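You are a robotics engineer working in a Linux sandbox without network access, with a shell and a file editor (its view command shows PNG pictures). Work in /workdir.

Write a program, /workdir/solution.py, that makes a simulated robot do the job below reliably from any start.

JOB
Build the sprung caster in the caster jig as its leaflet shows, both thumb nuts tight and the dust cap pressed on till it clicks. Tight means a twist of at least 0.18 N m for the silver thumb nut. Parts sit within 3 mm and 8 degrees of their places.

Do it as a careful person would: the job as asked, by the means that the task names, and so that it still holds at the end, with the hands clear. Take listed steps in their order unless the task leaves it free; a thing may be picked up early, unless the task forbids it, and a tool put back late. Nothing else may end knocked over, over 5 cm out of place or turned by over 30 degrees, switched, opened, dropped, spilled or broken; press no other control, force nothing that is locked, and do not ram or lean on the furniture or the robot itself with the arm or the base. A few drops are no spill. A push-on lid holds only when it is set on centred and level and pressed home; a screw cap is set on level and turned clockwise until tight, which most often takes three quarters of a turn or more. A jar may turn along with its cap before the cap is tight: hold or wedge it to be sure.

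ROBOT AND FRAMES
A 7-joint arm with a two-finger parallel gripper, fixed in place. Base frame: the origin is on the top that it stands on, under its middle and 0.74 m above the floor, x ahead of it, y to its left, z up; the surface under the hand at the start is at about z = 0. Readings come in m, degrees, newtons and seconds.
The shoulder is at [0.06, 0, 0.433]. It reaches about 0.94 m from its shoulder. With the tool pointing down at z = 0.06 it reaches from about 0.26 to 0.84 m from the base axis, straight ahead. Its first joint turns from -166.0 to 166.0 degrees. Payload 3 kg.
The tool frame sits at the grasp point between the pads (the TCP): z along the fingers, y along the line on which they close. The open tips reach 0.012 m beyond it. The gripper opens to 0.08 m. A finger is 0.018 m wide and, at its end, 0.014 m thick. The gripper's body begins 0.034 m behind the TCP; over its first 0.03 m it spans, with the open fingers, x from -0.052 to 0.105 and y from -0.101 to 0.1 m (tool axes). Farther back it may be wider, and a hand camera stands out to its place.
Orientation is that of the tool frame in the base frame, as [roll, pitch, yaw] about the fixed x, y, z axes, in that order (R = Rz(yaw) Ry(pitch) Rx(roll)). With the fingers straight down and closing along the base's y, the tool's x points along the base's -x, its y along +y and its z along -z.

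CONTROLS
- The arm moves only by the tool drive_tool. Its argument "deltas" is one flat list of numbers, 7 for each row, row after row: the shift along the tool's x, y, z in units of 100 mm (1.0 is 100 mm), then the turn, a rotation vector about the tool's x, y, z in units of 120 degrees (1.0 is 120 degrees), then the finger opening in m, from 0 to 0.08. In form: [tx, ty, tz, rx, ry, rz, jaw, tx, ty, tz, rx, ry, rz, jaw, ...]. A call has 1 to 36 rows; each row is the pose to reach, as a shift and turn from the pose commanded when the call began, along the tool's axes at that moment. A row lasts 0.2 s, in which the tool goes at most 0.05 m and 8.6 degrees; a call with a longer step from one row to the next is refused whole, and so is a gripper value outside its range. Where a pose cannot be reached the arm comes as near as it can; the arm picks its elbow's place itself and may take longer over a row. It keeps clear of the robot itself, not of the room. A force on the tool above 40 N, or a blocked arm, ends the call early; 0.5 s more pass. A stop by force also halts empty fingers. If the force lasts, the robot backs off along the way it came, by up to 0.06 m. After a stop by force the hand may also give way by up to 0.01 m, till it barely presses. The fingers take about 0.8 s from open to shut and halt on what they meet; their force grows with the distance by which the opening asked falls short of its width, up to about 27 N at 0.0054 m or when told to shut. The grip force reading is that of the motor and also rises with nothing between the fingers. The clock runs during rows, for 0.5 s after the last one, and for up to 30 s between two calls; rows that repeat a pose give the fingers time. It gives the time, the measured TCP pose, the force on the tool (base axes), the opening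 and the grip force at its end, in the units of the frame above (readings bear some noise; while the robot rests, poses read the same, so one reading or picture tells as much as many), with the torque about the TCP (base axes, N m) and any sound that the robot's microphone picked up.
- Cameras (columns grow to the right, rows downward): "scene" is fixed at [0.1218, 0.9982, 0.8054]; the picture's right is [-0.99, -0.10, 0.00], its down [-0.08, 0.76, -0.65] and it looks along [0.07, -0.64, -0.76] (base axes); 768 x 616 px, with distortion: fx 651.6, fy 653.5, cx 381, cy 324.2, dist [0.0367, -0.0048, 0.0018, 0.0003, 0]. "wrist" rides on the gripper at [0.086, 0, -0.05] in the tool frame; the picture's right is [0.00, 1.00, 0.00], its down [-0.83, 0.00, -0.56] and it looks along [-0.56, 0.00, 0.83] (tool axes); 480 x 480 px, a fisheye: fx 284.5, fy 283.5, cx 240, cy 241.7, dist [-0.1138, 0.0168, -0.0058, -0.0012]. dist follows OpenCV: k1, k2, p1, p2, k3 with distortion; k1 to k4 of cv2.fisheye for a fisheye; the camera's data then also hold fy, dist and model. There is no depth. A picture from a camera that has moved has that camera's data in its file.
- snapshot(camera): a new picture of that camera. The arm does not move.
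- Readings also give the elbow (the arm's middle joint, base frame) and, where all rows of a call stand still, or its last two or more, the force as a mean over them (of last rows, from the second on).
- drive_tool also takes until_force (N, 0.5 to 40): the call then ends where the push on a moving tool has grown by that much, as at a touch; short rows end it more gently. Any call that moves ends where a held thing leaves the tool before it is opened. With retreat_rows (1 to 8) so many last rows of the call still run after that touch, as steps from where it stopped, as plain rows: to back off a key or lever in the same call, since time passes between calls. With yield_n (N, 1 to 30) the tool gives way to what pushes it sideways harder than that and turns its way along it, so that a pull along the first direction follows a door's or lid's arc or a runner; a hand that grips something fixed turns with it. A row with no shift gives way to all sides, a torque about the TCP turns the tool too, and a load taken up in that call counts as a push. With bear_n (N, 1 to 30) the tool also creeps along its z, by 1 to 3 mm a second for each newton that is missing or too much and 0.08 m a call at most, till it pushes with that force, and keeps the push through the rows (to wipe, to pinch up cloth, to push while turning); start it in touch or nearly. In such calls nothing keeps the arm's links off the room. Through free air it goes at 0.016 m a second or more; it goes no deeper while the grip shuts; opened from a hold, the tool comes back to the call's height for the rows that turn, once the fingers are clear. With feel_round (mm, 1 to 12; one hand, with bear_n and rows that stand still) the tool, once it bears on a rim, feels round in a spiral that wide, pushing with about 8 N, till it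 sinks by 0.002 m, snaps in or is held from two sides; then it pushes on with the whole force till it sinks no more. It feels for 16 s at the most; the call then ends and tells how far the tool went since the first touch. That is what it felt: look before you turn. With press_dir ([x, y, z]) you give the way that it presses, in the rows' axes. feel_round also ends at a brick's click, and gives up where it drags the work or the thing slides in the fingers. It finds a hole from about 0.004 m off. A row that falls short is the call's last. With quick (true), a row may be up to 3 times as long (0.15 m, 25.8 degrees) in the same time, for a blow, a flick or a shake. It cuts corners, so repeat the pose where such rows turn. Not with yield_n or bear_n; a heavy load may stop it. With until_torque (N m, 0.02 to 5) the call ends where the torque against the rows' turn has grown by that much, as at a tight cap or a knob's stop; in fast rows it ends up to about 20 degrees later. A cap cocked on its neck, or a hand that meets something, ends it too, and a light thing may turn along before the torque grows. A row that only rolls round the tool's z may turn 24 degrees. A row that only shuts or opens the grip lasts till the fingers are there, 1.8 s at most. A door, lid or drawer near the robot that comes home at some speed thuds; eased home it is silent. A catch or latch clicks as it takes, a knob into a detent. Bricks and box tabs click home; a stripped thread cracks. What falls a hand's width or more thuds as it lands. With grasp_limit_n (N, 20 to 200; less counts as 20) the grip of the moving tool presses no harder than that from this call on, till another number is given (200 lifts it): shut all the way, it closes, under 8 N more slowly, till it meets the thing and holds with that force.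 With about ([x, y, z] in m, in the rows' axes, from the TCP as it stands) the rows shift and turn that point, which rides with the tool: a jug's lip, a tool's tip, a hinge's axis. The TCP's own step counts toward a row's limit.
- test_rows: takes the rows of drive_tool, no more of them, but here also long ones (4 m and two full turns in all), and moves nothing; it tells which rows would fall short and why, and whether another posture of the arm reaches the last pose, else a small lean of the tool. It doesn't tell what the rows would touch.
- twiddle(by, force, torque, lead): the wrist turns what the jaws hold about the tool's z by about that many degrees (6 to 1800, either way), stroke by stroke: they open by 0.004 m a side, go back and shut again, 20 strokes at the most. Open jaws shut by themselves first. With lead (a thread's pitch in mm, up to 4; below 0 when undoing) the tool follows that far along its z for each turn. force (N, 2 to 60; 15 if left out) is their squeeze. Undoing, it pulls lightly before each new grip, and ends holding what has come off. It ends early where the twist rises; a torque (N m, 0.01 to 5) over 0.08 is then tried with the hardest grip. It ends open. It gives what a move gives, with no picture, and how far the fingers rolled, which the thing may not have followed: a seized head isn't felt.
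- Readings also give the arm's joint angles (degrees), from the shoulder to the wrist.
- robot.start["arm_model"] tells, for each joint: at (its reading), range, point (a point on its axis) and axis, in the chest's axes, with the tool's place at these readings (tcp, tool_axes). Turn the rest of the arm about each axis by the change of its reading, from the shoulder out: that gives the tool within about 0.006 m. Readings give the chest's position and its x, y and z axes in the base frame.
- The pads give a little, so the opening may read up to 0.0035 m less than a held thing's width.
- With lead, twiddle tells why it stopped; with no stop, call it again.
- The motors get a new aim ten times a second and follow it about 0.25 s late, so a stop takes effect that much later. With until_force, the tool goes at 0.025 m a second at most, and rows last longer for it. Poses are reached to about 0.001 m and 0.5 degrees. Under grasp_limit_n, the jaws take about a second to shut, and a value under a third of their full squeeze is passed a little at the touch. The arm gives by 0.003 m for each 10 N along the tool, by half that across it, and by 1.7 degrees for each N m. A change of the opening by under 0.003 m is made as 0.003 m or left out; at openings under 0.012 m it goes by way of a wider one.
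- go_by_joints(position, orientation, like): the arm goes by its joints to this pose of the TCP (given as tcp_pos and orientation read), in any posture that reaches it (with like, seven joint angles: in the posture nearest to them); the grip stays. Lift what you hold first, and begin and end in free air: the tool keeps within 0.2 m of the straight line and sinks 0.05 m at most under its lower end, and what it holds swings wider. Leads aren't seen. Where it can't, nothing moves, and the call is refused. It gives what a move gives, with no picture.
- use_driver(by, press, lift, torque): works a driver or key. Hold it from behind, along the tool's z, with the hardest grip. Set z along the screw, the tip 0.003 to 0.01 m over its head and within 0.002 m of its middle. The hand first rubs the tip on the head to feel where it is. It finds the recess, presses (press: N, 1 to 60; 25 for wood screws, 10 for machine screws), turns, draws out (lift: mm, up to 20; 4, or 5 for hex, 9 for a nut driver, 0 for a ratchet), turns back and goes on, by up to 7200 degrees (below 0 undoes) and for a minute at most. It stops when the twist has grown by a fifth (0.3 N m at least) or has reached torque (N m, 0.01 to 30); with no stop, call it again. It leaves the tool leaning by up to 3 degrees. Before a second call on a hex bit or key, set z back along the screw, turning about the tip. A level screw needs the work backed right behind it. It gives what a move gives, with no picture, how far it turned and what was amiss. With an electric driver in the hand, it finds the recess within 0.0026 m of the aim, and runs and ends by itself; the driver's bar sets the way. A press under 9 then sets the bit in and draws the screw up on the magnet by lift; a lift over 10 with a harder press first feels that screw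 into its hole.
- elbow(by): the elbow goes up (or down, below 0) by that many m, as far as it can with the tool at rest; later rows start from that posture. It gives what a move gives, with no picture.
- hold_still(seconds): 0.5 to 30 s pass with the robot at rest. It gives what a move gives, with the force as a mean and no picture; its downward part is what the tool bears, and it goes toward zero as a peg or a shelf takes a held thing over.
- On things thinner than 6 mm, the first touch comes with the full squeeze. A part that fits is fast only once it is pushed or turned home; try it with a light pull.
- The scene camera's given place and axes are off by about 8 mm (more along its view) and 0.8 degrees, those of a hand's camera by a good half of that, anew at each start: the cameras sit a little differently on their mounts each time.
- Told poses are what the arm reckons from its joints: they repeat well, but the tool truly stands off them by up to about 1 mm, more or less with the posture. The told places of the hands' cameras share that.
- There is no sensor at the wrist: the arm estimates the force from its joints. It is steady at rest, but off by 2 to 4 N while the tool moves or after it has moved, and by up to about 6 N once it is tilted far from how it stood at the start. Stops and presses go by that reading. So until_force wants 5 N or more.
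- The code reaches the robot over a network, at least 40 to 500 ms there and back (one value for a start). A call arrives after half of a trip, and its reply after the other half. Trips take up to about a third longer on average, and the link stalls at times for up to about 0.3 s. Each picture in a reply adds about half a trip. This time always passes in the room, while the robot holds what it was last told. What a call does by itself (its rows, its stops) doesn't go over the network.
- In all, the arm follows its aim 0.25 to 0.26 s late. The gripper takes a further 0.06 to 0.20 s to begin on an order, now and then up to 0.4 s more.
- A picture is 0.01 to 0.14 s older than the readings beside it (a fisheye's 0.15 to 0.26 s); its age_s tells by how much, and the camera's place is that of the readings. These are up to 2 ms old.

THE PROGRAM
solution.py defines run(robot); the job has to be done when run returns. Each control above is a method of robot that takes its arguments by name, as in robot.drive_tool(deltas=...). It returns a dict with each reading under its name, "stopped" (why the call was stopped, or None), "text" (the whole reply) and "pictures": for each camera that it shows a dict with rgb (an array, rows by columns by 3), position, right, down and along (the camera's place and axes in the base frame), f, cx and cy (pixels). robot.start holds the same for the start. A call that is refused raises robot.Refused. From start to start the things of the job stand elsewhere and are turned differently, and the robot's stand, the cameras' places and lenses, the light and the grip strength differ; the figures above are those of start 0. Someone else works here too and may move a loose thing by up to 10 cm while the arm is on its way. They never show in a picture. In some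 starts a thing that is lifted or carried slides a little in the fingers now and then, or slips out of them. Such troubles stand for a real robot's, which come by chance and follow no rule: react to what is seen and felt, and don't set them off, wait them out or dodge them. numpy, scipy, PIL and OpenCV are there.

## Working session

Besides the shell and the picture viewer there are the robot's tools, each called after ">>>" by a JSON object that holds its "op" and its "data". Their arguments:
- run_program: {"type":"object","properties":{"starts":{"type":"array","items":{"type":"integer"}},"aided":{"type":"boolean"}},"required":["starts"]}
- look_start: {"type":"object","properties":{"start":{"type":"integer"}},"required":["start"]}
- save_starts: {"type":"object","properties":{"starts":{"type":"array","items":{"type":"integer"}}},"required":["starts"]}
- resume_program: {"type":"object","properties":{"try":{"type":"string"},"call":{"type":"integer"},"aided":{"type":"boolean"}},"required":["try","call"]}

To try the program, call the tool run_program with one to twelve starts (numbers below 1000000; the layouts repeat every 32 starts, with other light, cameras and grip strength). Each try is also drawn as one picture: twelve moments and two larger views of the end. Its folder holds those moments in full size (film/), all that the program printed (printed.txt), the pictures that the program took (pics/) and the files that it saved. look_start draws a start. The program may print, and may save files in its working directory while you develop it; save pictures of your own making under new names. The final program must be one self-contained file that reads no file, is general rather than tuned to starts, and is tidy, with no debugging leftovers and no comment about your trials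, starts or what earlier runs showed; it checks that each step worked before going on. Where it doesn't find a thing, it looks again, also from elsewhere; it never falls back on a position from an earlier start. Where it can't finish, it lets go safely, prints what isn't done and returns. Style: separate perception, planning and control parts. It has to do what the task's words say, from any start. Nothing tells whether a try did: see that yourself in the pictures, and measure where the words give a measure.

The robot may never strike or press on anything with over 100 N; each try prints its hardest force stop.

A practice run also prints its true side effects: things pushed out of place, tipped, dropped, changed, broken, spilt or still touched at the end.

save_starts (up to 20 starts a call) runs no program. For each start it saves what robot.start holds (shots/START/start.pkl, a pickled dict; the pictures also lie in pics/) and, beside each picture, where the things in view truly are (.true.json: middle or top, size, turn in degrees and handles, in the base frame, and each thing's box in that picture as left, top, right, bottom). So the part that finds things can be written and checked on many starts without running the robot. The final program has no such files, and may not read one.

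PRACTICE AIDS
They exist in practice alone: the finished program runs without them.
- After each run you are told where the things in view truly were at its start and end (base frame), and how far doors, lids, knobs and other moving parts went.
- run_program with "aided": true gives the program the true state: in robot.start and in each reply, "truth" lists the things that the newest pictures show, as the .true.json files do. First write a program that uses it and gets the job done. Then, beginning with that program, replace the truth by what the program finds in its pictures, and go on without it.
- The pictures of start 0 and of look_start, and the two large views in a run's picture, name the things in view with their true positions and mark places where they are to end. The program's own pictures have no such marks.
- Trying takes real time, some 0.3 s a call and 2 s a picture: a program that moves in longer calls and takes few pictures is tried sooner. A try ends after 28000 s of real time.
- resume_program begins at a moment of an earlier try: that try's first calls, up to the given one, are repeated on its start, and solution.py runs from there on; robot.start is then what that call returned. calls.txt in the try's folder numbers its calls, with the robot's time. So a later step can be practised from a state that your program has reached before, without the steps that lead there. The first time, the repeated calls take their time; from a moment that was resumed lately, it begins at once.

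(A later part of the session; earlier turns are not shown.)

```bash
cd /workdir; cat src/10_geometry.py src/15_models.py
```

```text
from functools import lru_cache

import cv2
import numpy as np
from scipy import ndimage
from scipy.spatial import cKDTree
from scipy.spatial.transform import Rotation

MM = 0.001
UP = np.array([0.0, 0.0, 1.0])


# =============================================================================
# Geometry: poses are 4 x 4 matrices, lengths are metres, angles are degrees
# =============================================================================

def unit(v):
    v = np.asarray(v, float)
    return v / (np.linalg.norm(v, axis=-1, keepdims=True) + 1e-12)


def pose(position=(0, 0, 0), axes=None):
    result = np.eye(4)
    result[:3, 3] = position
    if axes is not None:
        result[:3, :3] = axes
    return result


def shift(x=0.0, y=0.0, z=0.0):
    return pose((x, y, z))


def turn(axis, degrees):
    """A turn about "x", "y", "z" or about a vector."""
    axis = np.eye(3)["xyz".index(axis)] if isinstance(axis, str) else unit(axis)
    return pose(axes=cv2.Rodrigues(axis * np.radians(degrees))[0])


def nudge(six):
    """The pose of a shift (m) and a rotation vector (radians)."""
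    return pose(six[:3], cv2.Rodrigues(np.array(six[3:6], float))[0])


def inverse(p):
    return pose(-p[:3, :3].T @ p[:3, 3], p[:3, :3].T)


def apply(p, points):
    return np.asarray(points, float) @ p[:3, :3].T + p[:3, 3]


def rotation_vector(p):
    return Rotation.from_matrix(p[:3, :3]).as_rotvec(degrees=True)


def angle_between(a, b):
    return float(np.degrees(np.arccos(np.clip(unit(a) @ unit(b), -1, 1))))


def heading(v):
    return float(np.degrees(np.arctan2(v[1], v[0])))


def distance(a, b):
    return float(np.linalg.norm(np.asarray(a) - np.asarray(b)))


def frame(position, z, x_hint=(1.0, 0.013, 0.007)):
    """The pose with this z axis whose x axis is nearest to the hint."""
    z = unit(z)
    y = unit(np.cross(z, x_hint))
    return pose(position, np.column_stack([np.cross(y, z), y, z]))


def between(a, b, share):
    """The pose that share of the way from a to b."""
    rotation = np.radians(rotation_vector(inverse(a) @ b)) * share
    return pose(a[:3, 3] + share * (b[:3, 3] - a[:3, 3]), a[:3, :3] @ cv2.Rodrigues(rotation)[0])


def circle(radius, centre=(0, 0), count=24):
    a = 2 * np.pi * np.arange(count) / count
    return np.column_stack([np.cos(a), np.sin(a)]) * radius + centre


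def divided(corners, counts):
    """A closed outline with each side cut into that many pieces."""
    corners = np.asarray(corners, float)
    counts = np.resize(counts, len(corners))
    sides = zip(corners, np.roll(corners, -1, 0), counts)
    return np.vstack([np.linspace(a, b, n, endpoint=False) for a, b, n in sides])


def rectangle(x0, x1, y0, y1, counts=(4, 4)):
    return divided([(x0, y0), (x1, y0), (x1, y1), (x0, y1)], counts)


def belt(discs, arc_count=8, side_count=10):
    """The outline of a belt drawn round discs (x, y, radius), listed anticlockwise."""
    discs = np.asarray(discs, float)
    step = np.roll(discs, -1, 0) - discs
    leaving = np.arctan2(step[:, 1], step[:, 0]) - np.arccos(-step[:, 2] / np.hypot(step[:, 0], step[:, 1]))
    corners = []
    for disc, first, last in zip(discs, np.roll(leaving, 1), leaving):
        a = np.linspace(first, first + (last - first) % (2 * np.pi), arc_count + 1)
        corners.append(disc[:2] + disc[2] * np.column_stack([np.cos(a), np.sin(a)]))
    return divided(np.vstack(corners), [1] * arc_count + [side_count])


class Shape:
    """A rigid thing as convex bodies and edge pieces; it is built in millimetres."""

    def __init__(self):
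        self.points = np.zeros((0, 3))
        self.spans = np.zeros((0, 3))
        self.faces = np.zeros((0, 2, 3))
        self.outline_weight = np.zeros(0)
        self.crease_weight = np.zeros(0)
        self.bodies = []

    def _add_edges(self, start, end, face_a, face_b, outline, crease):
        start, end, face_a, face_b = (v.reshape(-1, 3) for v in (start, end, face_a, face_b))
        self.points = np.vstack([self.points, (start + end) / 2])
        self.spans = np.vstack([self.spans, end - start])
        self.faces = np.vstack([self.faces, np.stack([face_a, face_b], 1)])
        self.outline_weight = np.append(self.outline_weight, np.full(len(start), outline))
        self.crease_weight = np.append(self.crease_weight, np.resize(crease, len(start)))

    def _add_body(self, rings, creases, at, weight):
        rings = apply(np.eye(4) if at is None else at, np.asarray(rings) * MM)
        ahead = np.roll(rings, -1, 1)
        sides = unit(np.cross(ahead[:-1] - rings[:-1], rings[1:] - rings[:-1]))
        axis = np.broadcast_to(UP if at is None else at[:3, 2], sides[:1].shape)
        faces = np.concatenate([-axis, sides, axis])
        self._add_edges(rings, ahead, faces[:-1], faces[1:], weight, weight * np.repeat(creases, rings.shape[1]))
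        behind = np.roll(sides, 1, 1)
        sharp = (sides * behind).sum(-1).ravel() < 0.5
        self._add_edges(rings[:-1], rings[1:], sides, behind, weight, weight * 0.5 * sharp)
        anchors = np.concatenate([rings, rings[-1:]])
        planes = np.concatenate([faces, (faces * anchors).sum(-1, keepdims=True)], -1).reshape(-1, 4)
        corners = rings.reshape(-1, 3)
        self.bodies.append((np.unique(planes.round(6), axis=0), corners))
        return self

    def prism(self, outline, bottom, top, at=None, weight=1.0, creases=(0.3, 0.7), layers=1):
        heights = np.linspace(bottom, top, layers + 1)
        rings = [np.column_stack([outline, np.full(len(outline), z)]) for z in heights]
        return self._add_body(rings, [creases[0]] + [0] * (layers - 1) + [creases[1]], at, weight)

    def lathe(self, profile, centre=(0, 0), at=None, weight=1.0, count=24):
        """A round body; each entry of the profile is (radius, height, how plainly that ring shows)."""
        rings = [np.column_stack([circle(r, centre, count), np.full(count, z)]) for r, z, _ in profile]
        return self._add_body(rings, [entry[2] for entry in profile], at, weight)

    def mark(self, outline, height, facing=1, at=None, weight=1.0):
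        """A line on a flat face: the rim of a hole or a change of colour."""
        at = np.eye(4) if at is None else at
        ring = apply(at, np.column_stack([outline, np.full(len(outline), height)]) * MM)
        face = np.broadcast_to(facing * at[:3, 2], ring.shape)
        self._add_edges(ring, np.roll(ring, -1, 0), face, face, 0.0, weight)
        return self

    def add(self, other, at):
        """Take in another shape at that pose."""
        self.points = np.vstack([self.points, apply(at, other.points)])
        self.spans = np.vstack([self.spans, other.spans @ at[:3, :3].T])
        self.faces = np.vstack([self.faces, other.faces @ at[:3, :3].T])
        self.outline_weight = np.append(self.outline_weight, other.outline_weight)
        self.crease_weight = np.append(self.crease_weight, other.crease_weight)
        for planes, corners in other.bodies:
            normals = planes[:, :3] @ at[:3, :3].T
            self.bodies.append((np.column_stack([normals, planes[:, 3] + normals @ at[:3, 3]]), apply(at, corners)))
        return self

    def corners(self):
        return np.vstack([corners for _, corners in self.bodies])

    def hides(self, points, eye, skin=0.25 * MM):
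        """Which of the points lie behind or inside a body, seen from the eye (all in this shape's frame)."""
        hidden = np.zeros(len(points), bool)
        sight = eye - points
        for planes, _ in self.bodies:
            room = planes[:, 3] - skin - points @ planes[:, :3].T
            rate = sight @ planes[:, :3].T
            crossing = room / np.where(np.abs(rate) < 1e-12, 1e-12, rate)
            enters = np.where(rate < 0, crossing, 0).max(1)
            leaves = np.where(rate >= 0, crossing, 1).min(1)
            hidden |= leaves > np.maximum(enters, 0)
        return hidden

    def visible(self, eye):
        """The edge pieces that show from the eye, and their weights."""
        facing = np.einsum("nkj,nj->nk", self.faces, unit(eye - self.points))
        is_outline = (facing[:, 0] > 0) != (facing[:, 1] > 0)
        weight = np.where(is_outline, self.outline_weight, self.crease_weight * (facing.min(1) > 0.12))
        index = np.flatnonzero(weight > 0)
        index = index[~self.hides(self.points[index], eye)]
        return index, weight[index]


# =============================================================================
# What the things look like (millimetres; round parts have their axis along z)
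# =============================================================================

JIG_TOP = 28.0
AXLE, PIVOT, PIN = (0.0, 0.0), (62.2, 17.2), (67.8, -10.0)
STUD_TOP, PIN_TOP, STEM_HEIGHT, STEM_ROOT, STEM_TIP = 63.0, 51.5, 20.0, 43.0, 89.0
ALONG_X = turn("y", 90)


def rod(radius, bottom, top, chamfer, pieces=8):
    return [(radius, z, 0) for z in np.linspace(bottom, top - chamfer, pieces + 1)] + [(radius - chamfer, top, 0.7)]


def jig_shape():
    shape = Shape().prism(rectangle(-75.8, 75.8, -55.7, 55.7, (24, 18)), 0, JIG_TOP, weight=0.4, creases=(0, 0.7))
    pins = [(-44.5, 17.0, 9), (-44.5, -19.8, 9), (26.7, 37.7, 9), (38.0, -29.0, 9), (54.7, -13.2, 9),
            (67.3, 37.2, 22), (67.3, -4.1, 22)]
    for x, y, height in pins:
        top = JIG_TOP + height
        profile = [(5.1, JIG_TOP, 0), (5.1, (JIG_TOP + top - 3.8) / 2, 0), (5.1, top - 3.8, 0), (3.3, top, 0.7)]
        shape.lathe(profile, (x, y), count=16)
    shape.prism(rectangle(60.3, 73.3, 3.6, 29.6, (4, 8)), JIG_TOP, JIG_TOP + 5.8)
    shape.mark(rectangle(-36.7, 33.7, -52.5, -40.0, (20, 4)), JIG_TOP)
    for corner in rectangle(-67.3, 67.3, -47.4, 47.4, (1, 1)):
        shape.mark(circle(5.2, corner, 12), JIG_TOP, weight=0.5)
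    return shape


def plate_shape():
    shape = Shape().prism(belt([(*AXLE, 16.8), (*PIN, 12.7), (*PIVOT, 15.8)]), 0, 6)
    return shape.mark(circle(6.1, (34.0, 2.7)), 6).mark(circle(6.1, (34.0, 2.7)), 0, -1)


def studded_leg_shape():
    shape = plate_shape()
    for centre, radius, top in ((AXLE, 3.85, STUD_TOP), (PIVOT, 3.85, STUD_TOP), (PIN, 2.9, PIN_TOP)):
        shape.lathe(rod(radius, 6, top, 0.7), centre, count=16)
    return shape


def plain_leg_shape():
    shape = plate_shape()
    for centre, radius in ((AXLE, 4.0), (PIVOT, 4.0), (PIN, 3.1)):
        shape.mark(circle(radius, centre, 16), 6).mark(circle(radius, centre, 16), 0, -1)
    return shape


def crown_shape():
    nose = circle(15, count=24)[6:19]
    outline = divided(np.vstack([nose, [(STEM_ROOT, -15), (STEM_ROOT, 15)]]), [1] * 12 + [10, 8, 10])
    shape = Shape().prism(outline, 0, 40, layers=6).mark(circle(4.1, count=16), 40).mark(circle(4.1, count=16), 0, -1)
    return shape.lathe(rod(5.2, STEM_ROOT, STEM_TIP, 1), (-STEM_HEIGHT, 0), at=ALONG_X, count=16)


def round_shape(profile, rings, open_top=True, count=24):
    """A round part, centred on its middle, with rings that show on its flat ends."""
    shape = Shape().lathe(profile, count=count)
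    for radius, weight in rings:
        shape.mark(circle(radius, count=count), profile[0][1], -1, weight=weight)
        if open_top:
            shape.mark(circle(radius, count=count), profile[-1][1], weight=weight)
    return shape


def tube_profile(radius, length, pieces=2):
    heights = np.linspace(-length / 2, length / 2, pieces + 1)
    return [(radius, z, 0.6 * (abs(z) == length / 2)) for z in heights]


def nut_shape():
    shape = Shape().lathe([(7.3, -8, 0.5), (7.3, -5, 0), (7.3, -2, 0.3)])
    shape.lathe([(11.8, -2, 0.3), (12.6, -1.2, 0.3), (12.6, 3, 0), (12.6, 7.2, 0.3), (11.8, 8, 0.5)])
    return shape.mark(circle(4.2), 8).mark(circle(4.2), -8, -1)


def wheel_shape():
    half = [(21.7, 15), (25.6, 12), (28.2, 7)]
    profile = [(r, -z, 0) for r, z in half] + [(28.7, 0, 0)] + [(r, z, 0) for r, z in half[::-1]]
    return round_shape(profile, [(17.3, 1), (10.9, 1)], count=32)


def board_shape(length, width):
    return Shape().prism(rectangle(-length / 2, length / 2, -width / 2, width / 2, (24, 24)), 0, 10, creases=(0.3, 0.5))


CAP_PROFILE = [(15.1, -9, 0.4), (15.6, -8.5, 0), (15.6, -1, 0), (15.6, 5.7, 0), (14.6, 8, 0), (12.3, 9, 0.1)]
SHAPES = {
    "jig": jig_shape(),
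    "studded leg": studded_leg_shape(),
    "plain leg": plain_leg_shape(),
    "crown": crown_shape(),
    "spacer": round_shape(tube_profile(7.1, 7.8), [(4.3, 1)]),
    "bearing": round_shape(tube_profile(10.6, 7.2), [(4.1, 0.6), (6.1, 1), (9.2, 1)]),
    "tube": round_shape(tube_profile(6.25, 9.8), [(4.1, 0.4)]),
    "wheel": wheel_shape(),
    "bumper": round_shape(tube_profile(10.6, 38.6, 8), [(3.2, 1)]),
    "nut": nut_shape(),
    "barrel": round_shape(tube_profile(15.7, 35.6, 8), [(5.4, 1)]),
    "cap": round_shape(CAP_PROFILE, [(5.9, 0.4)], open_top=False),
    "wide board": board_shape(210, 230),
    "narrow board": board_shape(170, 230),
}

ROUND = ("spacer", "bearing", "tube", "wheel", "bumper", "nut", "barrel", "cap")
END_FOR_END = {kind: turn("x", 180) for kind in ("spacer", "tube", "wheel", "bumper", "barrel")}
END_FOR_END["crown"] = shift(z=0.04) @ turn("x", 180)


def alike_poses(kind, where):
    """The poses in which the part looks and fits the same; a round part's y axis is made level."""
    poses = [where] + ([where @ END_FOR_END[kind]] if kind in END_FOR_END else [])
    return [frame(p[:3, 3], p[:3, 2], UP + (0.001, 0, 0)) for p in poses] if kind in ROUND else poses


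BENCH_FRONT = -0.39
LEAFLET_LEAN = 58.6
SHAPES["leaflet"] = Shape().prism(rectangle(-210, 210, 0, 305, (30, 24)), -2, 0, creases=(0, 0),
                                  at=shift(y=-0.0965, z=0.002) @ turn("x", LEAFLET_LEAN))

# Blocks are (x0, x1, y0, y1, z0, z1). What is bolted to the bench with the jig is given in the jig's frame,
# the robot's own stand in the base frame and the hand in the tool's frame.
FIXTURES = [(-538, -237, 148, 487, 0, 102), (345, 572, 166, 446, 0, 18), (345, 560, 180, 215, 0, 205),
            (375, 545, 210, 400, 0, 125)]
WALLS = [(-700, 620, 505, 515, 0, 600), (612, 622, -450, 505, 0, 600)]
STAND = [(-210, 152, -133, 220, 58, 102), (-110, 110, -110, 110, 0, 58), (-90, 140, -75, 90, 100, 400)]
HAND_BODY = [(-23, 23, -101, 101, -100, -34), (-53, -23, -17, 17, -90, -36), (23, 80, -8, 8, -100, -66),
             (-47, 47, -47, 47, -270, -100), (-36, 36, -96, 102, -165, -100)]
CAMERA_HOUSING = ((-16, 16, -16, 16, -28, 0), shift(0.086, 0, -0.05) @ turn("y", -34.2))
FINGER = [(-9.3, 9.3, 0, 14.5, -9, 12), (-10, 10, 3, 21, -18, -9), (-11, 11, 6, 28, -34, -18)]


def finger_blocks(opening):
    half = opening / MM / 2
    return [(x0, x1, *sorted((side * (half + y0), side * (half + y1))), z0, z1)
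            for x0, x1, y0, y1, z0, z1 in FINGER for side in (-1, 1)]


def block_shape(blocks):
    shape = Shape()
    for x0, x1, y0, y1, z0, z1 in blocks:
        shape.prism(rectangle(x0, x1, y0, y1, (1, 1)), z0, z1)
    return shape


def block_surface(block, spacing):
    """Points all over a block's faces, in metres."""
    ticks = [np.linspace(a, b, int((b - a) / spacing) + 2) for a, b in np.reshape(block, (3, 2))]
    grid = np.stack(np.meshgrid(*ticks, indexing="ij"), -1)
    outer = np.ones(grid.shape[:3], bool)
    outer[1:-1, 1:-1, 1:-1] = False
    return grid[outer] * MM


# Where the kitting boards hold their parts, in the board's frame.
KIT = {
    "wide board": [("spacer", shift(-0.080, 0, 0.022)), ("spacer", shift(-0.025, 0, 0.022)),
                   ("bearing", shift(-0.080, 0.070, 0.0215)), ("bearing", shift(-0.025, 0.070, 0.0215)),
                   ("tube", shift(0.062, -0.080, 0.023))],
    "narrow board": [("plain leg", shift(-0.0325, -0.0745, 0.018)), ("crown", shift(-0.040, 0, 0.010)),
                     ("barrel", shift(-0.054, 0.075, 0.0256) @ ALONG_X), ("cap", shift(0.005, 0.075, 0.0256) @ ALONG_X)],
}
```

```bash
cd /workdir; cat src/20_view.py src/25_hand_view.py src/30_plan_view.py src/40_bench.py src/45_seats.py
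```

```text
# =============================================================================
# Perception: pictures and the fitting of shapes to their edges
# =============================================================================

class View:
    """One picture with its lens and the pose of its camera."""

    def __init__(self, picture, correction=np.eye(4)):
        u, _, vt = np.linalg.svd(np.column_stack([picture["right"], picture["down"], picture["along"]]))
        self.told = pose(picture["position"], u @ vt)
        self.pose = self.told @ correction
        self.focal = np.array([picture["f"], picture.get("fy", picture["f"])], float)
        self.centre = np.array([picture["cx"], picture["cy"]], float)
        self.dist = np.array(picture.get("dist", np.zeros(5)), float)
        self.fisheye = picture.get("model") == "fisheye"
        self.rgb = np.asarray(picture["rgb"])
        self.usable = np.zeros(self.rgb.shape[:2], np.uint8)
        self.usable[3:-3, 3:-3] = 1
        self.blockers = []
        self._slopes = None

    @property
    def eye(self):
        return self.pose[:3, 3]

    def pixel_of(self, q):
        """Pixels of points given in the camera's frame."""
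        if self.fisheye:
            radius = np.hypot(q[..., 0], q[..., 1]) + 1e-12
            angle = np.minimum(np.arctan2(radius, q[..., 2]), 1.35)
            bent = angle * np.polyval([*self.dist[3::-1], 1], angle ** 2)
            return q[..., :2] * (bent / radius)[..., None] * self.focal + self.centre
        depth = np.maximum(q[..., 2], 1e-3)
        x, y = np.clip(q[..., 0] / depth, -1.5, 1.5), np.clip(q[..., 1] / depth, -1.5, 1.5)
        k1, k2, p1, p2, k3 = self.dist
        r2 = x * x + y * y
        radial = 1 + r2 * (k1 + r2 * (k2 + r2 * k3))
        flat = [x * radial + 2 * p1 * x * y + p2 * (r2 + 2 * x * x), y * radial + p1 * (r2 + 2 * y * y) + 2 * p2 * x * y]
        return np.stack(flat, -1) * self.focal + self.centre

    def project(self, points):
        return self.pixel_of(apply(inverse(self.pose), points))

    def ray(self, pixels):
        flat = (np.asarray(pixels, float) - self.centre) / self.focal
        if self.fisheye:
            bent = np.hypot(flat[..., 0], flat[..., 1]) + 1e-12
            angle = bent
            for _ in range(12):
                angle = np.minimum(bent / np.polyval([*self.dist[3::-1], 1], angle ** 2), 1.35)
            q = np.concatenate([flat * (np.sin(angle) / bent)[..., None], np.cos(angle)[..., None]], -1)
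        else:
            flat = cv2.undistortPoints(flat.reshape(-1, 1, 2), np.eye(3), self.dist).reshape(flat.shape)
            q = unit(np.concatenate([flat, np.ones_like(flat[..., :1])], -1))
        return q @ self.pose[:3, :3].T

    def at_height(self, pixels, z):
        ray = self.ray(pixels)
        return self.eye + ray * ((z - self.eye[2]) / np.minimum(ray[..., 2], -1e-3))[..., None]

    def shows(self, pixels):
        return sample(self.usable, pixels, cv2.INTER_NEAREST) > 0

    def slopes(self):
        """Colour gradients, along the columns and along the rows."""
        if self._slopes is None:
            toned = np.sqrt(self.rgb.astype(np.float32) / max(float(np.percentile(self.rgb, 90)), 40.0) + 0.02)
            red, green, blue = cv2.split(toned)
            channels = [cv2.GaussianBlur((red + green + blue) / 3, (0, 0), 0.6),
                        cv2.GaussianBlur(red - blue, (0, 0), 0.8) * 0.8,
                        cv2.GaussianBlur(green - (red + blue) / 2, (0, 0), 0.8) * 0.8]
            colour = cv2.merge(channels)
            self._slopes = cv2.Scharr(colour, -1, 1, 0) / 32, cv2.Scharr(colour, -1, 0, 1) / 32
        return self._slopes


def sample(image, pixels, mode=cv2.INTER_LINEAR):
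    """The image's values at an array of (column, row) places; zero outside."""
    pixels = np.asarray(pixels, np.float32)
    count = pixels.size // 2
    padded = np.zeros((count // 1024 + 1, 1024, 2), np.float32)
    padded.reshape(-1, 2)[:count] = pixels.reshape(-1, 2)
    values = cv2.remap(image, padded, None, mode)
    return values.reshape(-1, *image.shape[2:])[:count].reshape(*pixels.shape[:-1], *image.shape[2:])


def edges_in_view(shape, view, in_camera):
    """The shape's edge pieces that the picture should show: index, pixel, normal and weight."""
    index, weight = shape.visible(inverse(in_camera)[:3, 3])
    points = apply(in_camera, shape.points[index])
    half = shape.spans[index] @ in_camera[:3, :3].T / 2
    pixel = view.pixel_of(points)
    along = view.pixel_of(points + half) - view.pixel_of(points - half)
    keep = view.shows(pixel)
    for blocker, where in view.blockers:
        to_blocker = inverse(where) @ view.pose
        keep &= ~blocker.hides(apply(to_blocker, points), to_blocker[:3, 3])
    weight = weight * np.minimum(np.linalg.norm(along, axis=1), 6.0) / 3.0
    return index[keep], pixel[keep], unit(along[keep, ::-1] * [1, -1]), weight[keep]


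def edge_strength(view, pixel, normal):
    """How sharply the colour changes along the normal at these pixels."""
    across, down = view.slopes()
    slope = sample(across, pixel) * normal[..., :1] + sample(down, pixel) * normal[..., 1:]
    return np.linalg.norm(slope, axis=-1)


def nearest_edges(view, pixel, normal, reach):
    """For each pixel the offset along its normal to the likeliest edge, and how clear that edge is."""
    step = 0.5
    offsets = np.arange(-reach - step, reach + 1.5 * step, step)
    line = pixel[:, None] + offsets[:, None] * normal[:, None]
    side = normal[:, None, ::-1] * [1, -1]
    strength = sum(edge_strength(view, line + k * side, normal[:, None]) for k in (-1, 0, 1)) / 3
    left, middle, right = strength[:, :-2], strength[:, 1:-1], strength[:, 2:]
    merit = np.sqrt(middle) * np.exp(-0.7 * (offsets[1:-1] / reach) ** 2) * (middle >= left) * (middle > right)
    best = np.arange(len(pixel)), merit.argmax(1)
    bend = np.minimum(left[best] - 2 * middle[best] + right[best], -1e-9)
    offset = offsets[1:-1][best[1]] + step * np.clip((left[best] - right[best]) / (2 * bend), -1, 1)
    return offset, np.clip((middle[best] - 0.008) / 0.025, 0, 1) * (merit[best] > 0)


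def solve_edges(shape, views, in_camera, spread, reaches):
    """Find the parameters for which in_camera(parameters, view) lays the shape on the pictures' edges.

    The spread tells how far each parameter may stray from zero. Returns the parameters and
    the share of the expected edges that the pictures bear out.
    """
    spread = np.asarray(spread, float)
    values, support = np.zeros(len(spread)), 0.0
    for reach in reaches:
        rows, offsets, weights, expected = [], [], [], 1e-9
        for view in views:
            index, pixel, normal, weight = edges_in_view(shape, view, in_camera(values, view))
            if len(index) == 0:
                continue
            offset, clarity = nearest_edges(view, pixel, normal, reach)
            moved = [view.pixel_of(apply(in_camera(values + 1e-5 * e, view), shape.points[index]))
                     for e in np.eye(len(values))]
            rows.append(np.column_stack([((m - pixel) * normal).sum(1) / 1e-5 for m in moved]))
            offsets.append(offset)
            weights.append(weight * clarity)
            expected += weight.sum()
        if not rows:
            break
        rows, offsets, weights = np.vstack(rows), np.concatenate(offsets), np.concatenate(weights)
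        change, scale = np.zeros(len(values)), max(0.25 * reach, 0.45)
        for _ in range(5):
            trust = weights / (1 + ((offsets - rows @ change) / scale) ** 2)
            change = np.linalg.solve(rows.T @ (rows * trust[:, None]) + np.diag(spread ** -2.0),
                                     rows.T @ (trust * offsets) - values / spread ** 2)
        values = values + change
        support = float(weights @ np.exp(-0.5 * ((offsets - rows @ change) / 0.7) ** 2) / expected)
    return values, support


def fit(shape, views, guess, spread, reaches=(6, 4, 3, 2, 2)):
    """Refine a pose. The spread is (x, y, z in m, then turns about x, y, z in degrees), in its own axes."""
    spread = np.maximum(np.array([*spread[:3], *np.radians(spread[3:])]), 1e-6)
    values, support = solve_edges(shape, views, lambda v, view: inverse(view.pose) @ guess @ nudge(v), spread, reaches)
    return guess @ nudge(values), support


def hand_view(picture, tool, opening, correction):
    """A picture of the hand's camera, with the lens's black rim and the gripper marked as not the bench."""
    view = View(picture, correction)
    rows, columns = np.indices(view.usable.shape)
    pixels = np.stack([columns, rows], -1)[::4, ::4]
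    sight = view.ray(pixels)
    in_tool = sight @ tool[:3, :3]
    eye = apply(inverse(tool), view.eye)
    on_body = (eye[2] + 0.032) * -in_tool[..., 0] + (eye[0] - 0.023) * in_tool[..., 2] < 0
    lit = sight @ view.pose[:3, 2] > np.cos(np.radians(57))
    view.usable &= cv2.resize((lit & ~on_body).astype(np.uint8), view.usable.shape[::-1], interpolation=cv2.INTER_NEAREST)
    view.blockers.append((block_shape(finger_blocks(opening - 0.001)), tool))
    view.tool = tool
    return view


def calibrate(views, jig):
    """How the hand's camera truly sits on its mount, and the jig's exact pose, from several views of the jig."""
    def in_camera(values, view):
        return inverse(view.told @ nudge(values[:6])) @ jig @ shift(*values[6:9]) @ turn("z", np.degrees(values[9]))

    spread = [0.006] * 3 + [0.015] * 3 + [0.01, 0.01, 0.00015, 0.03]
    values, support = solve_edges(SHAPES["jig"], views, in_camera, spread, (10, 8, 6, 4, 3, 2, 2, 2))
    return nudge(values[:6]), jig @ shift(*values[6:9]) @ turn("z", np.degrees(values[9])), support


# =============================================================================
# Perception: the bench from above, and the jig on it
# =============================================================================

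class Chart:
    """A square grid laid on the bench, for pictures redrawn as if from straight above."""

    def __init__(self, centre, half_size, cell):
        self.cell = cell
        self.corner = np.asarray(centre)[:2] - half_size
        steps = np.arange(int(round(2 * half_size / cell)) + 1) * cell
        self.places = np.stack(np.meshgrid(steps, steps), -1) + self.corner

    def points(self, z):
        return np.concatenate([self.places, np.full((*self.places.shape[:2], 1), z)], -1)

    def draw(self, view, z):
        """The view redrawn for things at height z, and where it shows the bench."""
        pixels = view.project(self.points(z))
        return sample(view.rgb, pixels).astype(np.float32), view.shows(pixels)

    def index(self, places):
        return (np.asarray(places)[..., :2] - self.corner) / self.cell

    def place(self, index):
        return self.corner + np.asarray(index, float) * self.cell


def jig_template(facing, lean, cell):
    """How bright the jig looks from above, when things that stand on it seem to lean that far per unit of height."""
    half = int(0.1 / cell)
    image, mask = np.zeros((2, 2 * half + 1, 2 * half + 1), np.float32)

    def paint(target, points, value):
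        points = apply(turn("z", facing), points)
        flat = points[:, :2] + lean * (points[:, 2:] - JIG_TOP * MM)
        cv2.fillConvexPoly(target, cv2.convexHull(np.round((flat / cell + half) * 16).astype(np.int32)), value, shift=4)

    plate, *fittings = (corners for _, corners in SHAPES["jig"].bodies)
    paint(mask, plate[plate[:, 2] > 0], 1.0)
    for corners in fittings:
        paint(image, corners, 0.7)
    paint(image, np.column_stack([rectangle(-36, 33, -52, -41, (1, 1)), np.full(4, JIG_TOP)]) * MM, 0.8)
    return cv2.GaussianBlur(image, (0, 0), 1.0), mask


def find_jig(view, around, half_size):
    """The jig's pose in one picture and the support for it."""
    chart = Chart(around, half_size + 0.1, 0.003)
    rgb, shown = chart.draw(view, JIG_TOP * MM)
    grey = cv2.GaussianBlur(rgb.min(2), (0, 0), 0.8)
    detail = np.log(grey + 15) - np.log(cv2.medianBlur(grey.astype(np.uint8), 15) + 15.0).astype(np.float32)
    detail = np.clip(detail, 0, 0.9) * cv2.erode(shown.astype(np.uint8), np.ones((9, 9)))
    sight = view.ray(view.centre)
    candidates = []
    for facing in range(0, 360, 5):
        image, mask = jig_template(facing, sight[:2] / -sight[2], chart.cell)
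        pattern = (image - (image * mask).sum() / mask.sum()) * mask
        energy = cv2.matchTemplate(detail ** 2, mask, cv2.TM_CCORR)
        match = cv2.matchTemplate(detail, pattern, cv2.TM_CCORR) / np.sqrt(energy + 3) / np.linalg.norm(pattern)
        _, score, _, spot = cv2.minMaxLoc(match)
        candidates.append((score, facing, *chart.place(np.array(spot) + len(image) // 2)))
    fits = [fit(SHAPES["jig"], [view], shift(x, y) @ turn("z", facing), (0.01, 0.01, 0.006, 1, 1, 5))
            for _, facing, x, y in sorted(candidates, reverse=True)[:4]]
    return max(fits, key=lambda found: found[1])


# =============================================================================
# What is known about the bench
# =============================================================================

class Thing:
    def __init__(self, kind, where):
        self.kind, self.pose = kind, where
        self.shape = SHAPES[kind]
        self.fitted = False

    @property
    def middle(self):
        points = self.shape.points
        return apply(self.pose, (points.min(0) + points.max(0)) / 2)


class Bench:
    """The jig, the furniture round it and the things found so far."""

    def __init__(self, jig):
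        self.jig = jig
        self.things = []

    def all(self, kind, fitted=False):
        return [t for t in self.things if t.kind == kind and t.fitted == fitted]

    def home(self, seat):
        """The pose of a part in this seat, and the direction from which it comes in."""
        host = self.jig if seat.host == "jig" else self.all(seat.host, fitted=True)[0].pose
        return host @ seat.place, host[:3, :3] @ seat.way

    def boards(self):
        return [t for t in self.things if t.kind in KIT]

    def leaflet_poses(self):
        """Where the leaflet stands or, while it hasn't been seen, the foremost places where it might."""
        guesses = [self.jig @ shift(x, 0.3) @ turn("z", a) for x in (-0.03, 0.12) for a in (-12, 12)]
        return [t.pose for t in self.all("leaflet")] or guesses

    def floor(self, places):
        """The height of the bench, a board or the jig under these places."""
        places = np.asarray(places, float)
        height = np.zeros(places.shape[:-1])
        for shape, where in [(b.shape, b.pose) for b in self.boards()] + [(SHAPES["jig"], self.jig)]:
            size = shape.bodies[0][1].max(0)
            local = (places[..., :2] - where[:2, 3]) @ where[:2, :2]
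            height = np.where((np.abs(local) <= size[:2]).all(-1), size[2], height)
        return height

    def blockers(self):
        """Large things that may stand in the way of a look."""
        leaflets = [(t.shape, t.pose) for t in self.all("leaflet")]
        return [(FIXTURE_SHAPE, self.jig), (STAND_SHAPE, np.eye(4))] + leaflets


FIXTURE_SHAPE, STAND_SHAPE = block_shape(FIXTURES), block_shape(STAND)


# =============================================================================
# The leaflet: which part goes where, in which order
# =============================================================================

class Seat:
    """A part's place on the thing that takes it.

    The part comes in against the direction "way" (in the host's axes), first meets its stud "lead" mm
    before it is home, and may be let go up to "drop" mm short, to slide down by itself.
    """

    def __init__(self, name, kind, host, place, lead, drop=0.0, way=UP):
        self.name, self.kind, self.host, self.way = name, kind, host, np.array(way, float)
        self.place = pose(np.array(place) * MM) @ (np.eye(4) if self.way[2] else ALONG_X)
        self.lead, self.drop = lead * MM, drop * MM


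SEATS = [
    Seat("studded leg", "studded leg", "jig", (-30.2, -1.4, JIG_TOP), 9),
    Seat("lower spacer", "spacer", "studded leg", (*AXLE, 10), 57, 40),
    Seat("lower bearing", "bearing", "studded leg", (*AXLE, 17.5), 49, 35),
    Seat("crush tube", "tube", "studded leg", (*AXLE, 26), 42, 25),
    Seat("wheel", "wheel", "studded leg", (*AXLE, 26), 52),
    Seat("upper bearing", "bearing", "studded leg", (*AXLE, 34.5), 32, 18),
    Seat("upper spacer", "spacer", "studded leg", (*AXLE, 42), 25, 12),
    Seat("crown", "crown", "studded leg", (*PIVOT, 6), 57),
    Seat("bumper", "bumper", "studded leg", (*PIN, 25.3), 45.5, 15),
    Seat("plain leg", "plain leg", "studded leg", (*AXLE, 46), 17),
    Seat("axle nut", "nut", "studded leg", (*AXLE, 60), 11),
    Seat("pivot nut", "nut", "studded leg", (*PIVOT, 60), 11),
    Seat("barrel", "barrel", "crown", (61, 0, STEM_HEIGHT), 46, way=(1, 0, 0)),
    Seat("dust cap", "cap", "crown", (88, 0, STEM_HEIGHT), 10, way=(1, 0, 0)),
]
```

```bash
cd /workdir; cat src/50_kinematics.py src/55_clearance.py src/60_routes.py src/65_grips.py
```

```text
# =============================================================================
# Planning: the arm's kinematics
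# =============================================================================

class Kinematics:
    """The arm's chain, from the model that the robot gives at the start."""

    def __init__(self, start):
        model = start["arm_model"]
        chest = pose(start["chest position"], np.array(start["chest axes"], float).T)
        self.at = np.radians(model["at"])
        self.low, self.high = np.radians(model["range"]).T
        self.points = apply(chest, model["point"])
        self.axes = unit(np.array(model["axis"]) @ chest[:3, :3].T)
        self.tool = measured_pose(start)
        self.shoulder = self.points[1]

    def chain(self, joints):
        """The tool's pose and each joint's point and axis."""
        moved, points, axes = np.eye(4), np.zeros((7, 3)), np.zeros((7, 3))
        for k in range(7):
            points[k], axes[k] = moved[:3, :3] @ self.points[k] + moved[:3, 3], moved[:3, :3] @ self.axes[k]
            rotation = cv2.Rodrigues(self.axes[k] * (joints[k] - self.at[k]))[0]
            moved = moved @ pose(self.points[k] - rotation @ self.points[k], rotation)
        return moved @ self.tool, points, axes

    def follow(self, target, joints, steps=30):
        """Joint angles near the given ones that reach the target with room to spare, or None."""
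        joints, room = np.array(joints), np.radians([5, 5, 5, 3, 5, 4, 10])
        low, high = self.low + room, self.high - room
        low[3] = np.radians(38)
        for step in range(steps):
            tool, points, axes = self.chain(joints)
            error = np.append(target[:3, 3] - tool[:3, 3], 0.3 * cv2.Rodrigues(target[:3, :3] @ tool[:3, :3].T)[0])
            if step and np.linalg.norm(error) < 0.001:
                return joints
            jacobian = np.vstack([np.cross(axes, tool[:3, 3] - points).T, 0.3 * axes.T])
            error *= min(1.0, 0.12 / (np.linalg.norm(error) + 1e-9))
            wish = -joints * [0, 0, 0.15, 0, 0.05, 0, 0] * (step < 6)
            free = np.ones(7)
            for _ in range(2):
                part = jacobian * free
                change = wish * free + part.T @ np.linalg.solve(part @ part.T + 2e-4 * np.eye(6), error - part @ wish)
                stuck = ((joints <= low) & (change < 0)) | ((joints >= high) & (change > 0))
                if not stuck.any():
                    break
                free[stuck] = 0
            joints = np.clip(joints + change, low, high)
        return None

    def bearing(self, position):
        return heading(np.asarray(position) - self.shoulder)

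    def twist(self, tool):
        """How far the hand is turned about its own z from facing away from the shoulder."""
        upright = turn(np.cross(tool[:3, 2], -UP) + 1e-9, angle_between(tool[:3, 2], -UP)) @ tool
        return (heading(-upright[:3, 0]) - self.bearing(tool[:3, 3]) + 125) % 360 - 125

    def solve(self, target):
        """Joint angles for the target in the plain elbow-up posture, or None."""
        seed = np.radians([self.bearing(target[:3, 3]), 30, 0, 125, 0, 25, -self.twist(target)])
        return self.follow(target, np.clip(seed, self.low, self.high), 40)


def measured_pose(reading):
    return pose(reading["tcp_pos"], Rotation.from_euler("xyz", reading["orientation"], degrees=True).as_matrix())


def hand_pose(position, facing, pitch=0.0):
    """Fingers down, the camera looking along the heading; a pitch above 0 lifts the camera's side."""
    return pose(position) @ turn("z", facing) @ turn("y", pitch) @ pose(axes=np.diag([-1.0, 1.0, -1.0]))


# =============================================================================
# Planning: keeping clear of things
# =============================================================================

FIXTURE_POINTS = np.vstack([block_surface(b, 12) for b in FIXTURES] + [block_surface(b, 35) for b in WALLS])
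STAND_POINTS = np.vstack([block_surface(b, 12) for b in STAND])
LEAFLET_POINTS = apply(shift(y=-0.0965) @ turn("x", LEAFLET_LEAN), block_surface((-210, 210, 0, 310, -1, 0), 14))
RAILS = {"wide board": [(-83, -77, -104, -44, 10, 18), (-44, -38, -104, -44, 10, 18)],
         "narrow board": [(-24, -17, -104, -44, 10, 18), (15, 22, -104, -44, 10, 18)]}


def box_of(block, where=np.eye(4)):
    """A block as the pose of its middle and its half sizes."""
    limits = np.reshape(block, (3, 2)) * MM
    return where @ pose(limits.mean(1)), (limits[:, 1] - limits[:, 0]) / 2


@lru_cache(64)
def hand_boxes(opening=None):
    """The hand's body and camera, and its fingers if an opening is given."""
    fingers = [] if opening is None else finger_blocks(opening)
    return [box_of(b) for b in HAND_BODY + fingers] + [box_of(*CAMERA_HOUSING)]


def gaps_to(boxes, points):
    """How far each point is from the nearest box; below zero inside one."""
    nearest = np.full(len(points), np.inf)
    for middle, half in boxes:
        outside = np.abs((points - middle[:3, 3]) @ middle[:3, :3]) - half
        nearest = np.minimum(nearest, np.linalg.norm(np.maximum(outside, 0), axis=1) + np.minimum(outside.max(1), 0))
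    return nearest


class Obstacles:
    """Everything that the hand must keep off, as points with the gap that each of them needs."""

    FURNITURE_GAP, LOOSE_GAP, FITTED_GAP, FLOOR_GAP = 0.008, 0.003, 0.0015, 0.0018
    CORNERS = np.array([(x, y, z) for x in (-1, 1) for y in (-1, 1) for z in (-1, 1)])

    def __init__(self, bench, without=()):
        self.bench = bench
        groups = [(apply(bench.jig, FIXTURE_POINTS), self.FURNITURE_GAP), (STAND_POINTS, self.FURNITURE_GAP),
                  (apply(bench.jig, SHAPES["jig"].points), self.FITTED_GAP)]
        groups += [(apply(where, LEAFLET_POINTS), 0.015) for where in bench.leaflet_poses()]
        for thing in bench.things:
            if thing.kind in KIT:
                rim = np.vstack([block_surface(b, 4) for b in RAILS[thing.kind]] + [thing.shape.points])
                groups.append((apply(thing.pose, rim), self.FITTED_GAP))
            elif thing.kind != "leaflet" and thing not in without:
                groups.append((apply(thing.pose, thing.shape.points), self.FITTED_GAP if thing.fitted else self.LOOSE_GAP))
        self.points = np.vstack([points for points, _ in groups])
        self.gaps = np.concatenate([np.full(len(points), gap) for points, gap in groups])

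    def _above_floor(self, tool, boxes):
        corners = apply(tool, np.vstack([apply(middle, self.CORNERS * half) for middle, half in boxes]))
        return (corners[:, 2] - self.bench.floor(corners)).min() - self.FLOOR_GAP

    def floor_room(self, tool, opening):
        return self._above_floor(tool, hand_boxes(opening))

    def room(self, tool, opening, load=None):
        """By how much the hand (and a load, given as points in the tool's frame) is farther off than it must be."""
        boxes = hand_boxes(opening)
        if load is not None:
            boxes = boxes + [(pose((load.min(0) + load.max(0)) / 2), np.ptp(load, axis=0) / 2)]
        local = apply(inverse(tool), self.points)
        near = (np.abs(local - (0.03, 0, -0.1)) < (0.13, 0.14, 0.21)).all(1)
        return float((gaps_to(boxes, local[near]) - self.gaps[near]).min(initial=self._above_floor(tool, boxes)))

    def arm_is_clear(self, kinematics, joints):
        """Whether the wrist and the forearm keep off the furniture."""
        _, points, _ = kinematics.chain(joints)
        tall = self.points[self.points[:, 2] > 0.05]
        spine = [points[5] + share * (points[3] - points[5]) for share in (0, 0.15, 0.3)]
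        return all(p[2] > 0.085 and np.linalg.norm(tall - p, axis=1).min() > 0.085 for p in spine)


# =============================================================================
# Planning: routes and places to look from
# =============================================================================

ROW_TIME, ROW_TURN = 0.2, 8.0
CAMERA_PLACE, CAMERA_TILT = np.array([0.086, 0.0, -0.05]), 34.2


def line(start, end, speed):
    """The rows of a straight move."""
    turning = np.linalg.norm(rotation_vector(inverse(start) @ end)) / ROW_TURN
    count = int(np.ceil(max(distance(start[:3, 3], end[:3, 3]) / (speed * ROW_TIME), turning, 1) - 1e-6))
    return [between(start, end, (k + 1) / count) for k in range(count)]


def looking_at(point, facing, pitch, slant, range_):
    """The tool's pose from which the camera sees the point that far off, slant degrees from straight down."""
    hand = hand_pose((0, 0, 0), facing, pitch)
    sight = apply(turn("z", facing) @ turn("y", -slant), -UP)
    return pose(np.asarray(point) - range_ * sight - apply(hand, CAMERA_PLACE)) @ hand


class Router:
    """Finds ways for the hand that the arm can follow and that touch nothing."""

    def __init__(self, kinematics):
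        self.kinematics = kinematics

    def _polar(self, tool):
        """Radius, bearing, height, twist and lean: in these terms a straight line swings round the shoulder."""
        kin = self.kinematics
        bearing, twist = kin.bearing(tool[:3, 3]), kin.twist(tool)
        lean = rotation_vector(inverse(hand_pose((0, 0, 0), bearing + twist)) @ pose(axes=tool[:3, :3]))
        return np.array([distance(tool[:2, 3], kin.shoulder[:2]), bearing, tool[2, 3], twist, *lean])

    def _cartesian(self, polar):
        radius, bearing, height, twist, *lean = polar
        spot = self.kinematics.shoulder * [1, 1, 0] + apply(turn("z", bearing), [radius, 0, height])
        return hand_pose(spot, bearing + twist) @ nudge([0, 0, 0, *np.radians(lean)])

    def _swing(self, a, b, speed):
        count = 1
        while True:
            path = [self._cartesian(a + (b - a) * k / count) for k in range(count + 1)]
            steps = [inverse(p) @ q for p, q in zip(path, path[1:])]
            excess = max(max(np.linalg.norm(s[:3, 3]) / (speed * ROW_TIME), np.linalg.norm(rotation_vector(s)) / ROW_TURN)
                         for s in steps)
            if excess <= 1:
                return path[1:]
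            count = int(np.ceil(count * excess))

    def reaches(self, obstacles, tool):
        joints = self.kinematics.solve(tool)
        return joints is not None and obstacles.arm_is_clear(self.kinematics, joints)

    def _passable(self, obstacles, start, path, opening, load):
        """Room to spare is asked for everywhere but close to the two ends."""
        ends = [(p[:3, 3], obstacles.room(p, opening, load)) for p in (start, path[-1])]
        joints = self.kinematics.solve(start)
        for before, tool in zip([start] + path, path):
            for probe in (between(before, tool, 0.5), tool):
                needed = min([0.012] + [min(room, 0.012) - 0.002 + 0.1 * distance(probe[:3, 3], end) for end, room in ends])
                if obstacles.room(probe, opening, load) < needed:
                    return False
            joints = self.kinematics.solve(tool) if joints is None else self.kinematics.follow(tool, joints)
            if joints is None or not obstacles.arm_is_clear(self.kinematics, joints):
                return False
        return True

    def routes(self, obstacles, start, goal, opening, load=None, speed=0.2):
        """Clear ways from start to goal as rows, the most direct first."""
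        a, b = self._polar(start), self._polar(goal)
        options = [[]]
        for height in (0.13, 0.17, 0.22, 0.28, 0.34):
            for near, far, upright in ((0.0, 1.0, 1), (0.33, 0.70, 1), (0.36, 0.62, 0)):
                vias = [np.array([np.clip(p[0], near, far), p[1], max(p[2], height), p[3], *p[4:] * upright]) for p in (a, b)]
                if not any(np.allclose(vias, other) for other in [[a, b]] + options[1:]):
                    options.append(vias)
        for vias in options:
            stops = [a] + vias + [b]
            legs = [self._swing(p, q, speed) for p, q in zip(stops, stops[1:]) if not np.allclose(p, q)]
            path = [tool for leg in legs for tool in leg][:-1] + [goal]
            if self._passable(obstacles, start, path, opening, load):
                yield path

    def viewpoints(self, obstacles, point, facing, range_, slant=10.0, opening=0.08):
        """Tool poses that give a clear sight of the point, those nearest to the wished view first."""
        wishes = [(abs(swing) / 60 + abs(pitch) / 25 + abs(more_slant) / 15 + farther / 0.04, swing, pitch, more_slant, farther)
                  for swing in range(-180, 180, 30) for pitch in (0, -15, 15, -30) for more_slant in (0, 15, 30)
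                  for farther in (0, 0.04, 0.09)]
        blockers = obstacles.bench.blockers()
        surround = np.asarray(point) + np.vstack([np.column_stack([circle(0.02, count=6), np.zeros(6)]), [0, 0, 0]])
        for _, swing, pitch, more_slant, farther in sorted(wishes):
            if not -18 < CAMERA_TILT - pitch - slant - more_slant < 34:
                continue
            tool = looking_at(point, facing + swing, pitch, slant + more_slant, range_ + farther)
            eye = apply(tool, CAMERA_PLACE)
            hidden = sum(shape.hides(apply(inverse(where), surround), apply(inverse(where), eye)) for shape, where in blockers)
            if hidden[-1] or np.count_nonzero(hidden) > 2 or tool[2, 3] < 0.1:
                continue
            if obstacles.room(tool, opening) > 0.012 and self.reaches(obstacles, tool):
                yield tool


# =============================================================================
# Planning: how to take hold of a part and where to let go of it
# =============================================================================

# For round parts: the width, the height on the axis where the pads meet it, and how far that spot
# may lie beyond the TCP, the best first (mm).
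ROUND_GRIPS = {
    "spacer": (14.2, 0, (6, 8)), "bearing": (21.2, 0, (6, 8)), "tube": (12.5, 0, (6, 8)),
    "wheel": (57.4, 0, (5, 7)), "bumper": (21.2, 8, (2, 6)), "nut": (25.2, 3, (5, 7)),
    "barrel": (31.4, 0, (3, 6)), "cap": (31.2, 2, (3, 6)),
}
# For the others: the width, the spot between the pads, the heading of the line they close on, the depths.
FLAT_GRIPS = {
    "studded leg": [(72.2, (31.1, 8.6, 42), 15.5, (0, 8)), (34.5, (65.1, 4.1, 38), 101.6, (0, 5))],
    "plain leg": [(46.5, (27.0, 2.3, 3), 94.8, (6, 8))],
    "crown": [(30.0, (22, 0, 28), 90, (5, 0))],
}
HOVER = 0.05


class Grip:
    """A way to hold a part: the tool's pose in the part's frame."""

    def __init__(self, tool, width, cost, style):
        self.tool, self.width, self.cost, self.style = tool, width * MM, cost, style
        self.wide = min(self.width + 0.014, 0.08)
        self.loose = min(self.width + 0.006, 0.08)


@lru_cache(None)
def grips(kind):
    """Every grip on this kind of part. Grips of one style differ only by a turn about a round part's axis."""
    if kind in ROUND:
        width, height, depths = ROUND_GRIPS[kind]
        spots = [(width, (0, 0, height), closing, depths, 0) for closing in range(0, 360, 15)]
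        pitches = range(-170, 181, 10)
    else:
        spots = [(width, spot, closing + flip, depths, rank + flip / 1e4)
                 for rank, (width, spot, closing, depths) in enumerate(FLAT_GRIPS[kind]) for flip in (0, 180)]
        pitches = range(-50, 51, 10)
    found = [Grip(hand_pose(np.array(spot) * MM, closing - 90, pitch) @ shift(z=-depth * MM), width,
                  rank + 0.3 * order, (rank, pitch, depth))
             for width, spot, closing, depths, rank in spots for pitch in pitches for order, depth in enumerate(depths)]
    one_of_each = {grip.style: grip for grip in found}
    body = hand_boxes()
    gap = {style: gaps_to(body, apply(inverse(grip.tool), SHAPES[kind].points)).min() for style, grip in one_of_each.items()}
    return [grip for grip in found if gap[grip.style] > 0.003]


def way_in(tool):
    """The upward direction along which the open fingers pass on both sides of a part."""
    return unit(UP - tool[:3, 1] * tool[2, 1])


def awkwardness(kinematics, tool):
    """A cost for leaning and twisting the hand; infinite where it would lean too far."""
    lean, roll = angle_between(tool[:3, 2], -UP), abs(90 - angle_between(tool[:3, 1], UP))
    if lean > 65 or roll > 28:
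        return np.inf
    twist = kinematics.twist(tool)
    return lean / 15 + roll / 10 + abs(twist - 25) / 200 + max(abs(twist - 45) - 115, 0) / 15


class Plan:
    """The part's pose as the grip reckons it, the grip, and where the part is to be let go.

    For a seat, the target is in the seat's frame and "short" tells how far before it the hand must stop.
    For a place on the bench it is in the base frame.
    """

    def __init__(self, where, grip, target, short=0.0, parks=False):
        self.where, self.grip, self.target, self.short, self.parks = where, grip, target, short, parks


class GripPlanner:
    """Plans the moving of one part to its seat, by way of a free place on the bench if need be."""

    def __init__(self, router, bench, thing, seat):
        self.router, self.bench, self.thing, self.seat = router, bench, thing, seat
        self.obstacles = Obstacles(bench, (thing,))
        self.can_take = lru_cache(None)(self._can_take)
        self.poses = alike_poses(thing.kind, thing.pose)
        self.options = [(grip.cost + awkwardness(router.kinematics, where @ grip.tool), index, grip)
                        for index, where in enumerate(self.poses) for grip in grips(thing.kind)
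                        if (where[2, :3] @ grip.tool[:3, 2]) < -0.4]
        self.options = sorted((o for o in self.options if np.isfinite(o[0])), key=lambda o: o[0])

    def _is_free(self, tool, opening, way, length):
        """Whether the hand can get to this pose from that far along the way."""
        path = [pose(way * d) @ tool for d in np.linspace(0, length, 5)]
        return (all(self.obstacles.room(p, opening) >= 0 for p in path)
                and all(self.router.reaches(self.obstacles, p) for p in (path[0], path[-1])))

    def _can_take(self, index, grip):
        tool = self.poses[index] @ grip.tool
        return self._is_free(tool, grip.wide, way_in(tool), HOVER)

    def seating(self, grip):
        """The best turn of the part in its seat for this grip, as (cost, turn, short), or None."""
        home, way = self.bench.home(self.seat)
        options = []
        for spin in range(0, 360, 15) if self.thing.kind in ROUND else [0]:
            tool = home @ turn("z", spin) @ grip.tool
            cost = awkwardness(self.router.kinematics, tool)
            if not np.isfinite(cost) or (self.thing.kind == "nut" and grip.style[1]):
                continue
            for short in np.arange(0, self.seat.drop + 1e-6, 0.002):
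                room = self.obstacles.room(pose(way * short) @ tool, grip.loose)
                if room >= 0:
                    options.append((cost + short / 0.02 - min(room, 0.004) / 0.004, spin, short))
                    break
        for cost, spin, short in sorted(options):
            tool = pose(way * short) @ home @ turn("z", spin) @ grip.tool
            if self._is_free(tool, grip.loose, way, self.seat.lead + 0.02 - short) and self._is_free(tool, grip.loose, UP, HOVER):
                return cost, turn("z", spin), short
        return None

    def direct(self):
        """Plans that bring the part straight to its seat, the best first."""
        home, _ = self.bench.home(self.seat)
        spins = [turn("z", a) for a in (range(0, 360, 30) if self.thing.kind in ROUND else [0])]
        seatings, plans = {}, []
        for cost, index, grip in self.options:
            if len(plans) == 8:
                break
            if grip.style in seatings and seatings[grip.style][1] is None:
                continue
            if min((home @ spin @ grip.tool)[2, 2] for spin in spins) > -0.6 or not self.can_take(index, grip):
                continue
            if grip.style not in seatings:
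                seatings[grip.style] = grip, self.seating(grip)
            model, seating = seatings[grip.style]
            if seating is not None:
                plan = Plan(self.poses[index], grip, seating[1] @ model.tool @ inverse(grip.tool), seating[2])
                plans.append((cost + seating[0], plan))
        return [plan for _, plan in sorted(plans, key=lambda p: p[0])]

    def _free_places(self):
        """Places on the bare bench, well within reach, the roomiest first."""
        grid = np.stack(np.meshgrid(np.arange(-0.33, 0.34, 0.015), np.arange(BENCH_FRONT + 0.12, 0.2, 0.015), [0]), -1)
        places = apply(self.bench.jig, grid.reshape(-1, 3)) * [1, 1, 0]
        radius = np.linalg.norm((places - self.router.kinematics.shoulder)[:, :2], axis=1)
        places = places[(radius > 0.33) & (radius < 0.62) & (self.bench.floor(places) == 0)]
        low = self.obstacles.points[self.obstacles.points[:, 2] < 0.15]
        gap = cKDTree(low[:, :2]).query(places[:, :2])[0]
        merit = np.minimum(gap, 0.11) - 0.1 * np.linalg.norm(places - self.bench.jig[:3, 3], axis=1)
        chosen = []
        for k in np.argsort(-merit):
            if gap[k] > 0.03 and all(distance(places[k], other) > 0.04 for other in chosen):
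                chosen.append(places[k])
        return chosen[:12]

    def _parking(self, grip, pitch, places):
        """A pose in which to stand the part on the bench with the hand pitched so, or None."""
        kinematics, points = self.router.kinematics, self.thing.shape.points
        for place in places:
            for twist in (0, 45, -45, 90, -90, 135, 180):
                held = hand_pose((0, 0, 0), kinematics.bearing(place) + twist, pitch) @ inverse(grip.tool)
                outline = apply(held, points)
                target = pose(place - [*outline.mean(0)[:2], outline[:, 2].min()]) @ held
                tool = target @ grip.tool
                if self.obstacles.floor_room(tool, grip.loose) < 0:
                    break
                apart = cKDTree(apply(target, points)).query(self.obstacles.points, distance_upper_bound=0.02)[0].min()
                if apart > 0.015 and self._is_free(tool, grip.wide, UP, HOVER):
                    return target
        return None

    def by_parking(self):
        """Plans that set the part down again, within easy reach and as near to the right way up as can be."""
        home, _ = self.bench.home(self.seat)
        places, parkings, options = self._free_places(), {}, []
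        for cost, index, grip in self.options:
            for pitch in range(-50, 71, 10):
                up = (hand_pose((0, 0, 0), 0, pitch) @ inverse(grip.tool))[2, :3]
                amiss = abs(angle_between(up, UP) - angle_between(home[2, :3], UP))
                if self.thing.kind not in ROUND:
                    amiss = angle_between(up, home[2, :3])
                options.append((cost + amiss / 4 + abs(pitch) / 60, index, grip, pitch))
        for _, index, grip, pitch in sorted(options, key=lambda o: o[0]):
            key = grip.style, pitch
            if key in parkings and parkings[key] is None or not self.can_take(index, grip):
                continue
            if key not in parkings:
                target = self._parking(grip, pitch, places)
                parkings[key] = None if target is None else target @ grip.tool
            if parkings[key] is not None:
                yield Plan(self.poses[index], grip, parkings[key] @ inverse(grip.tool), parks=True)
```

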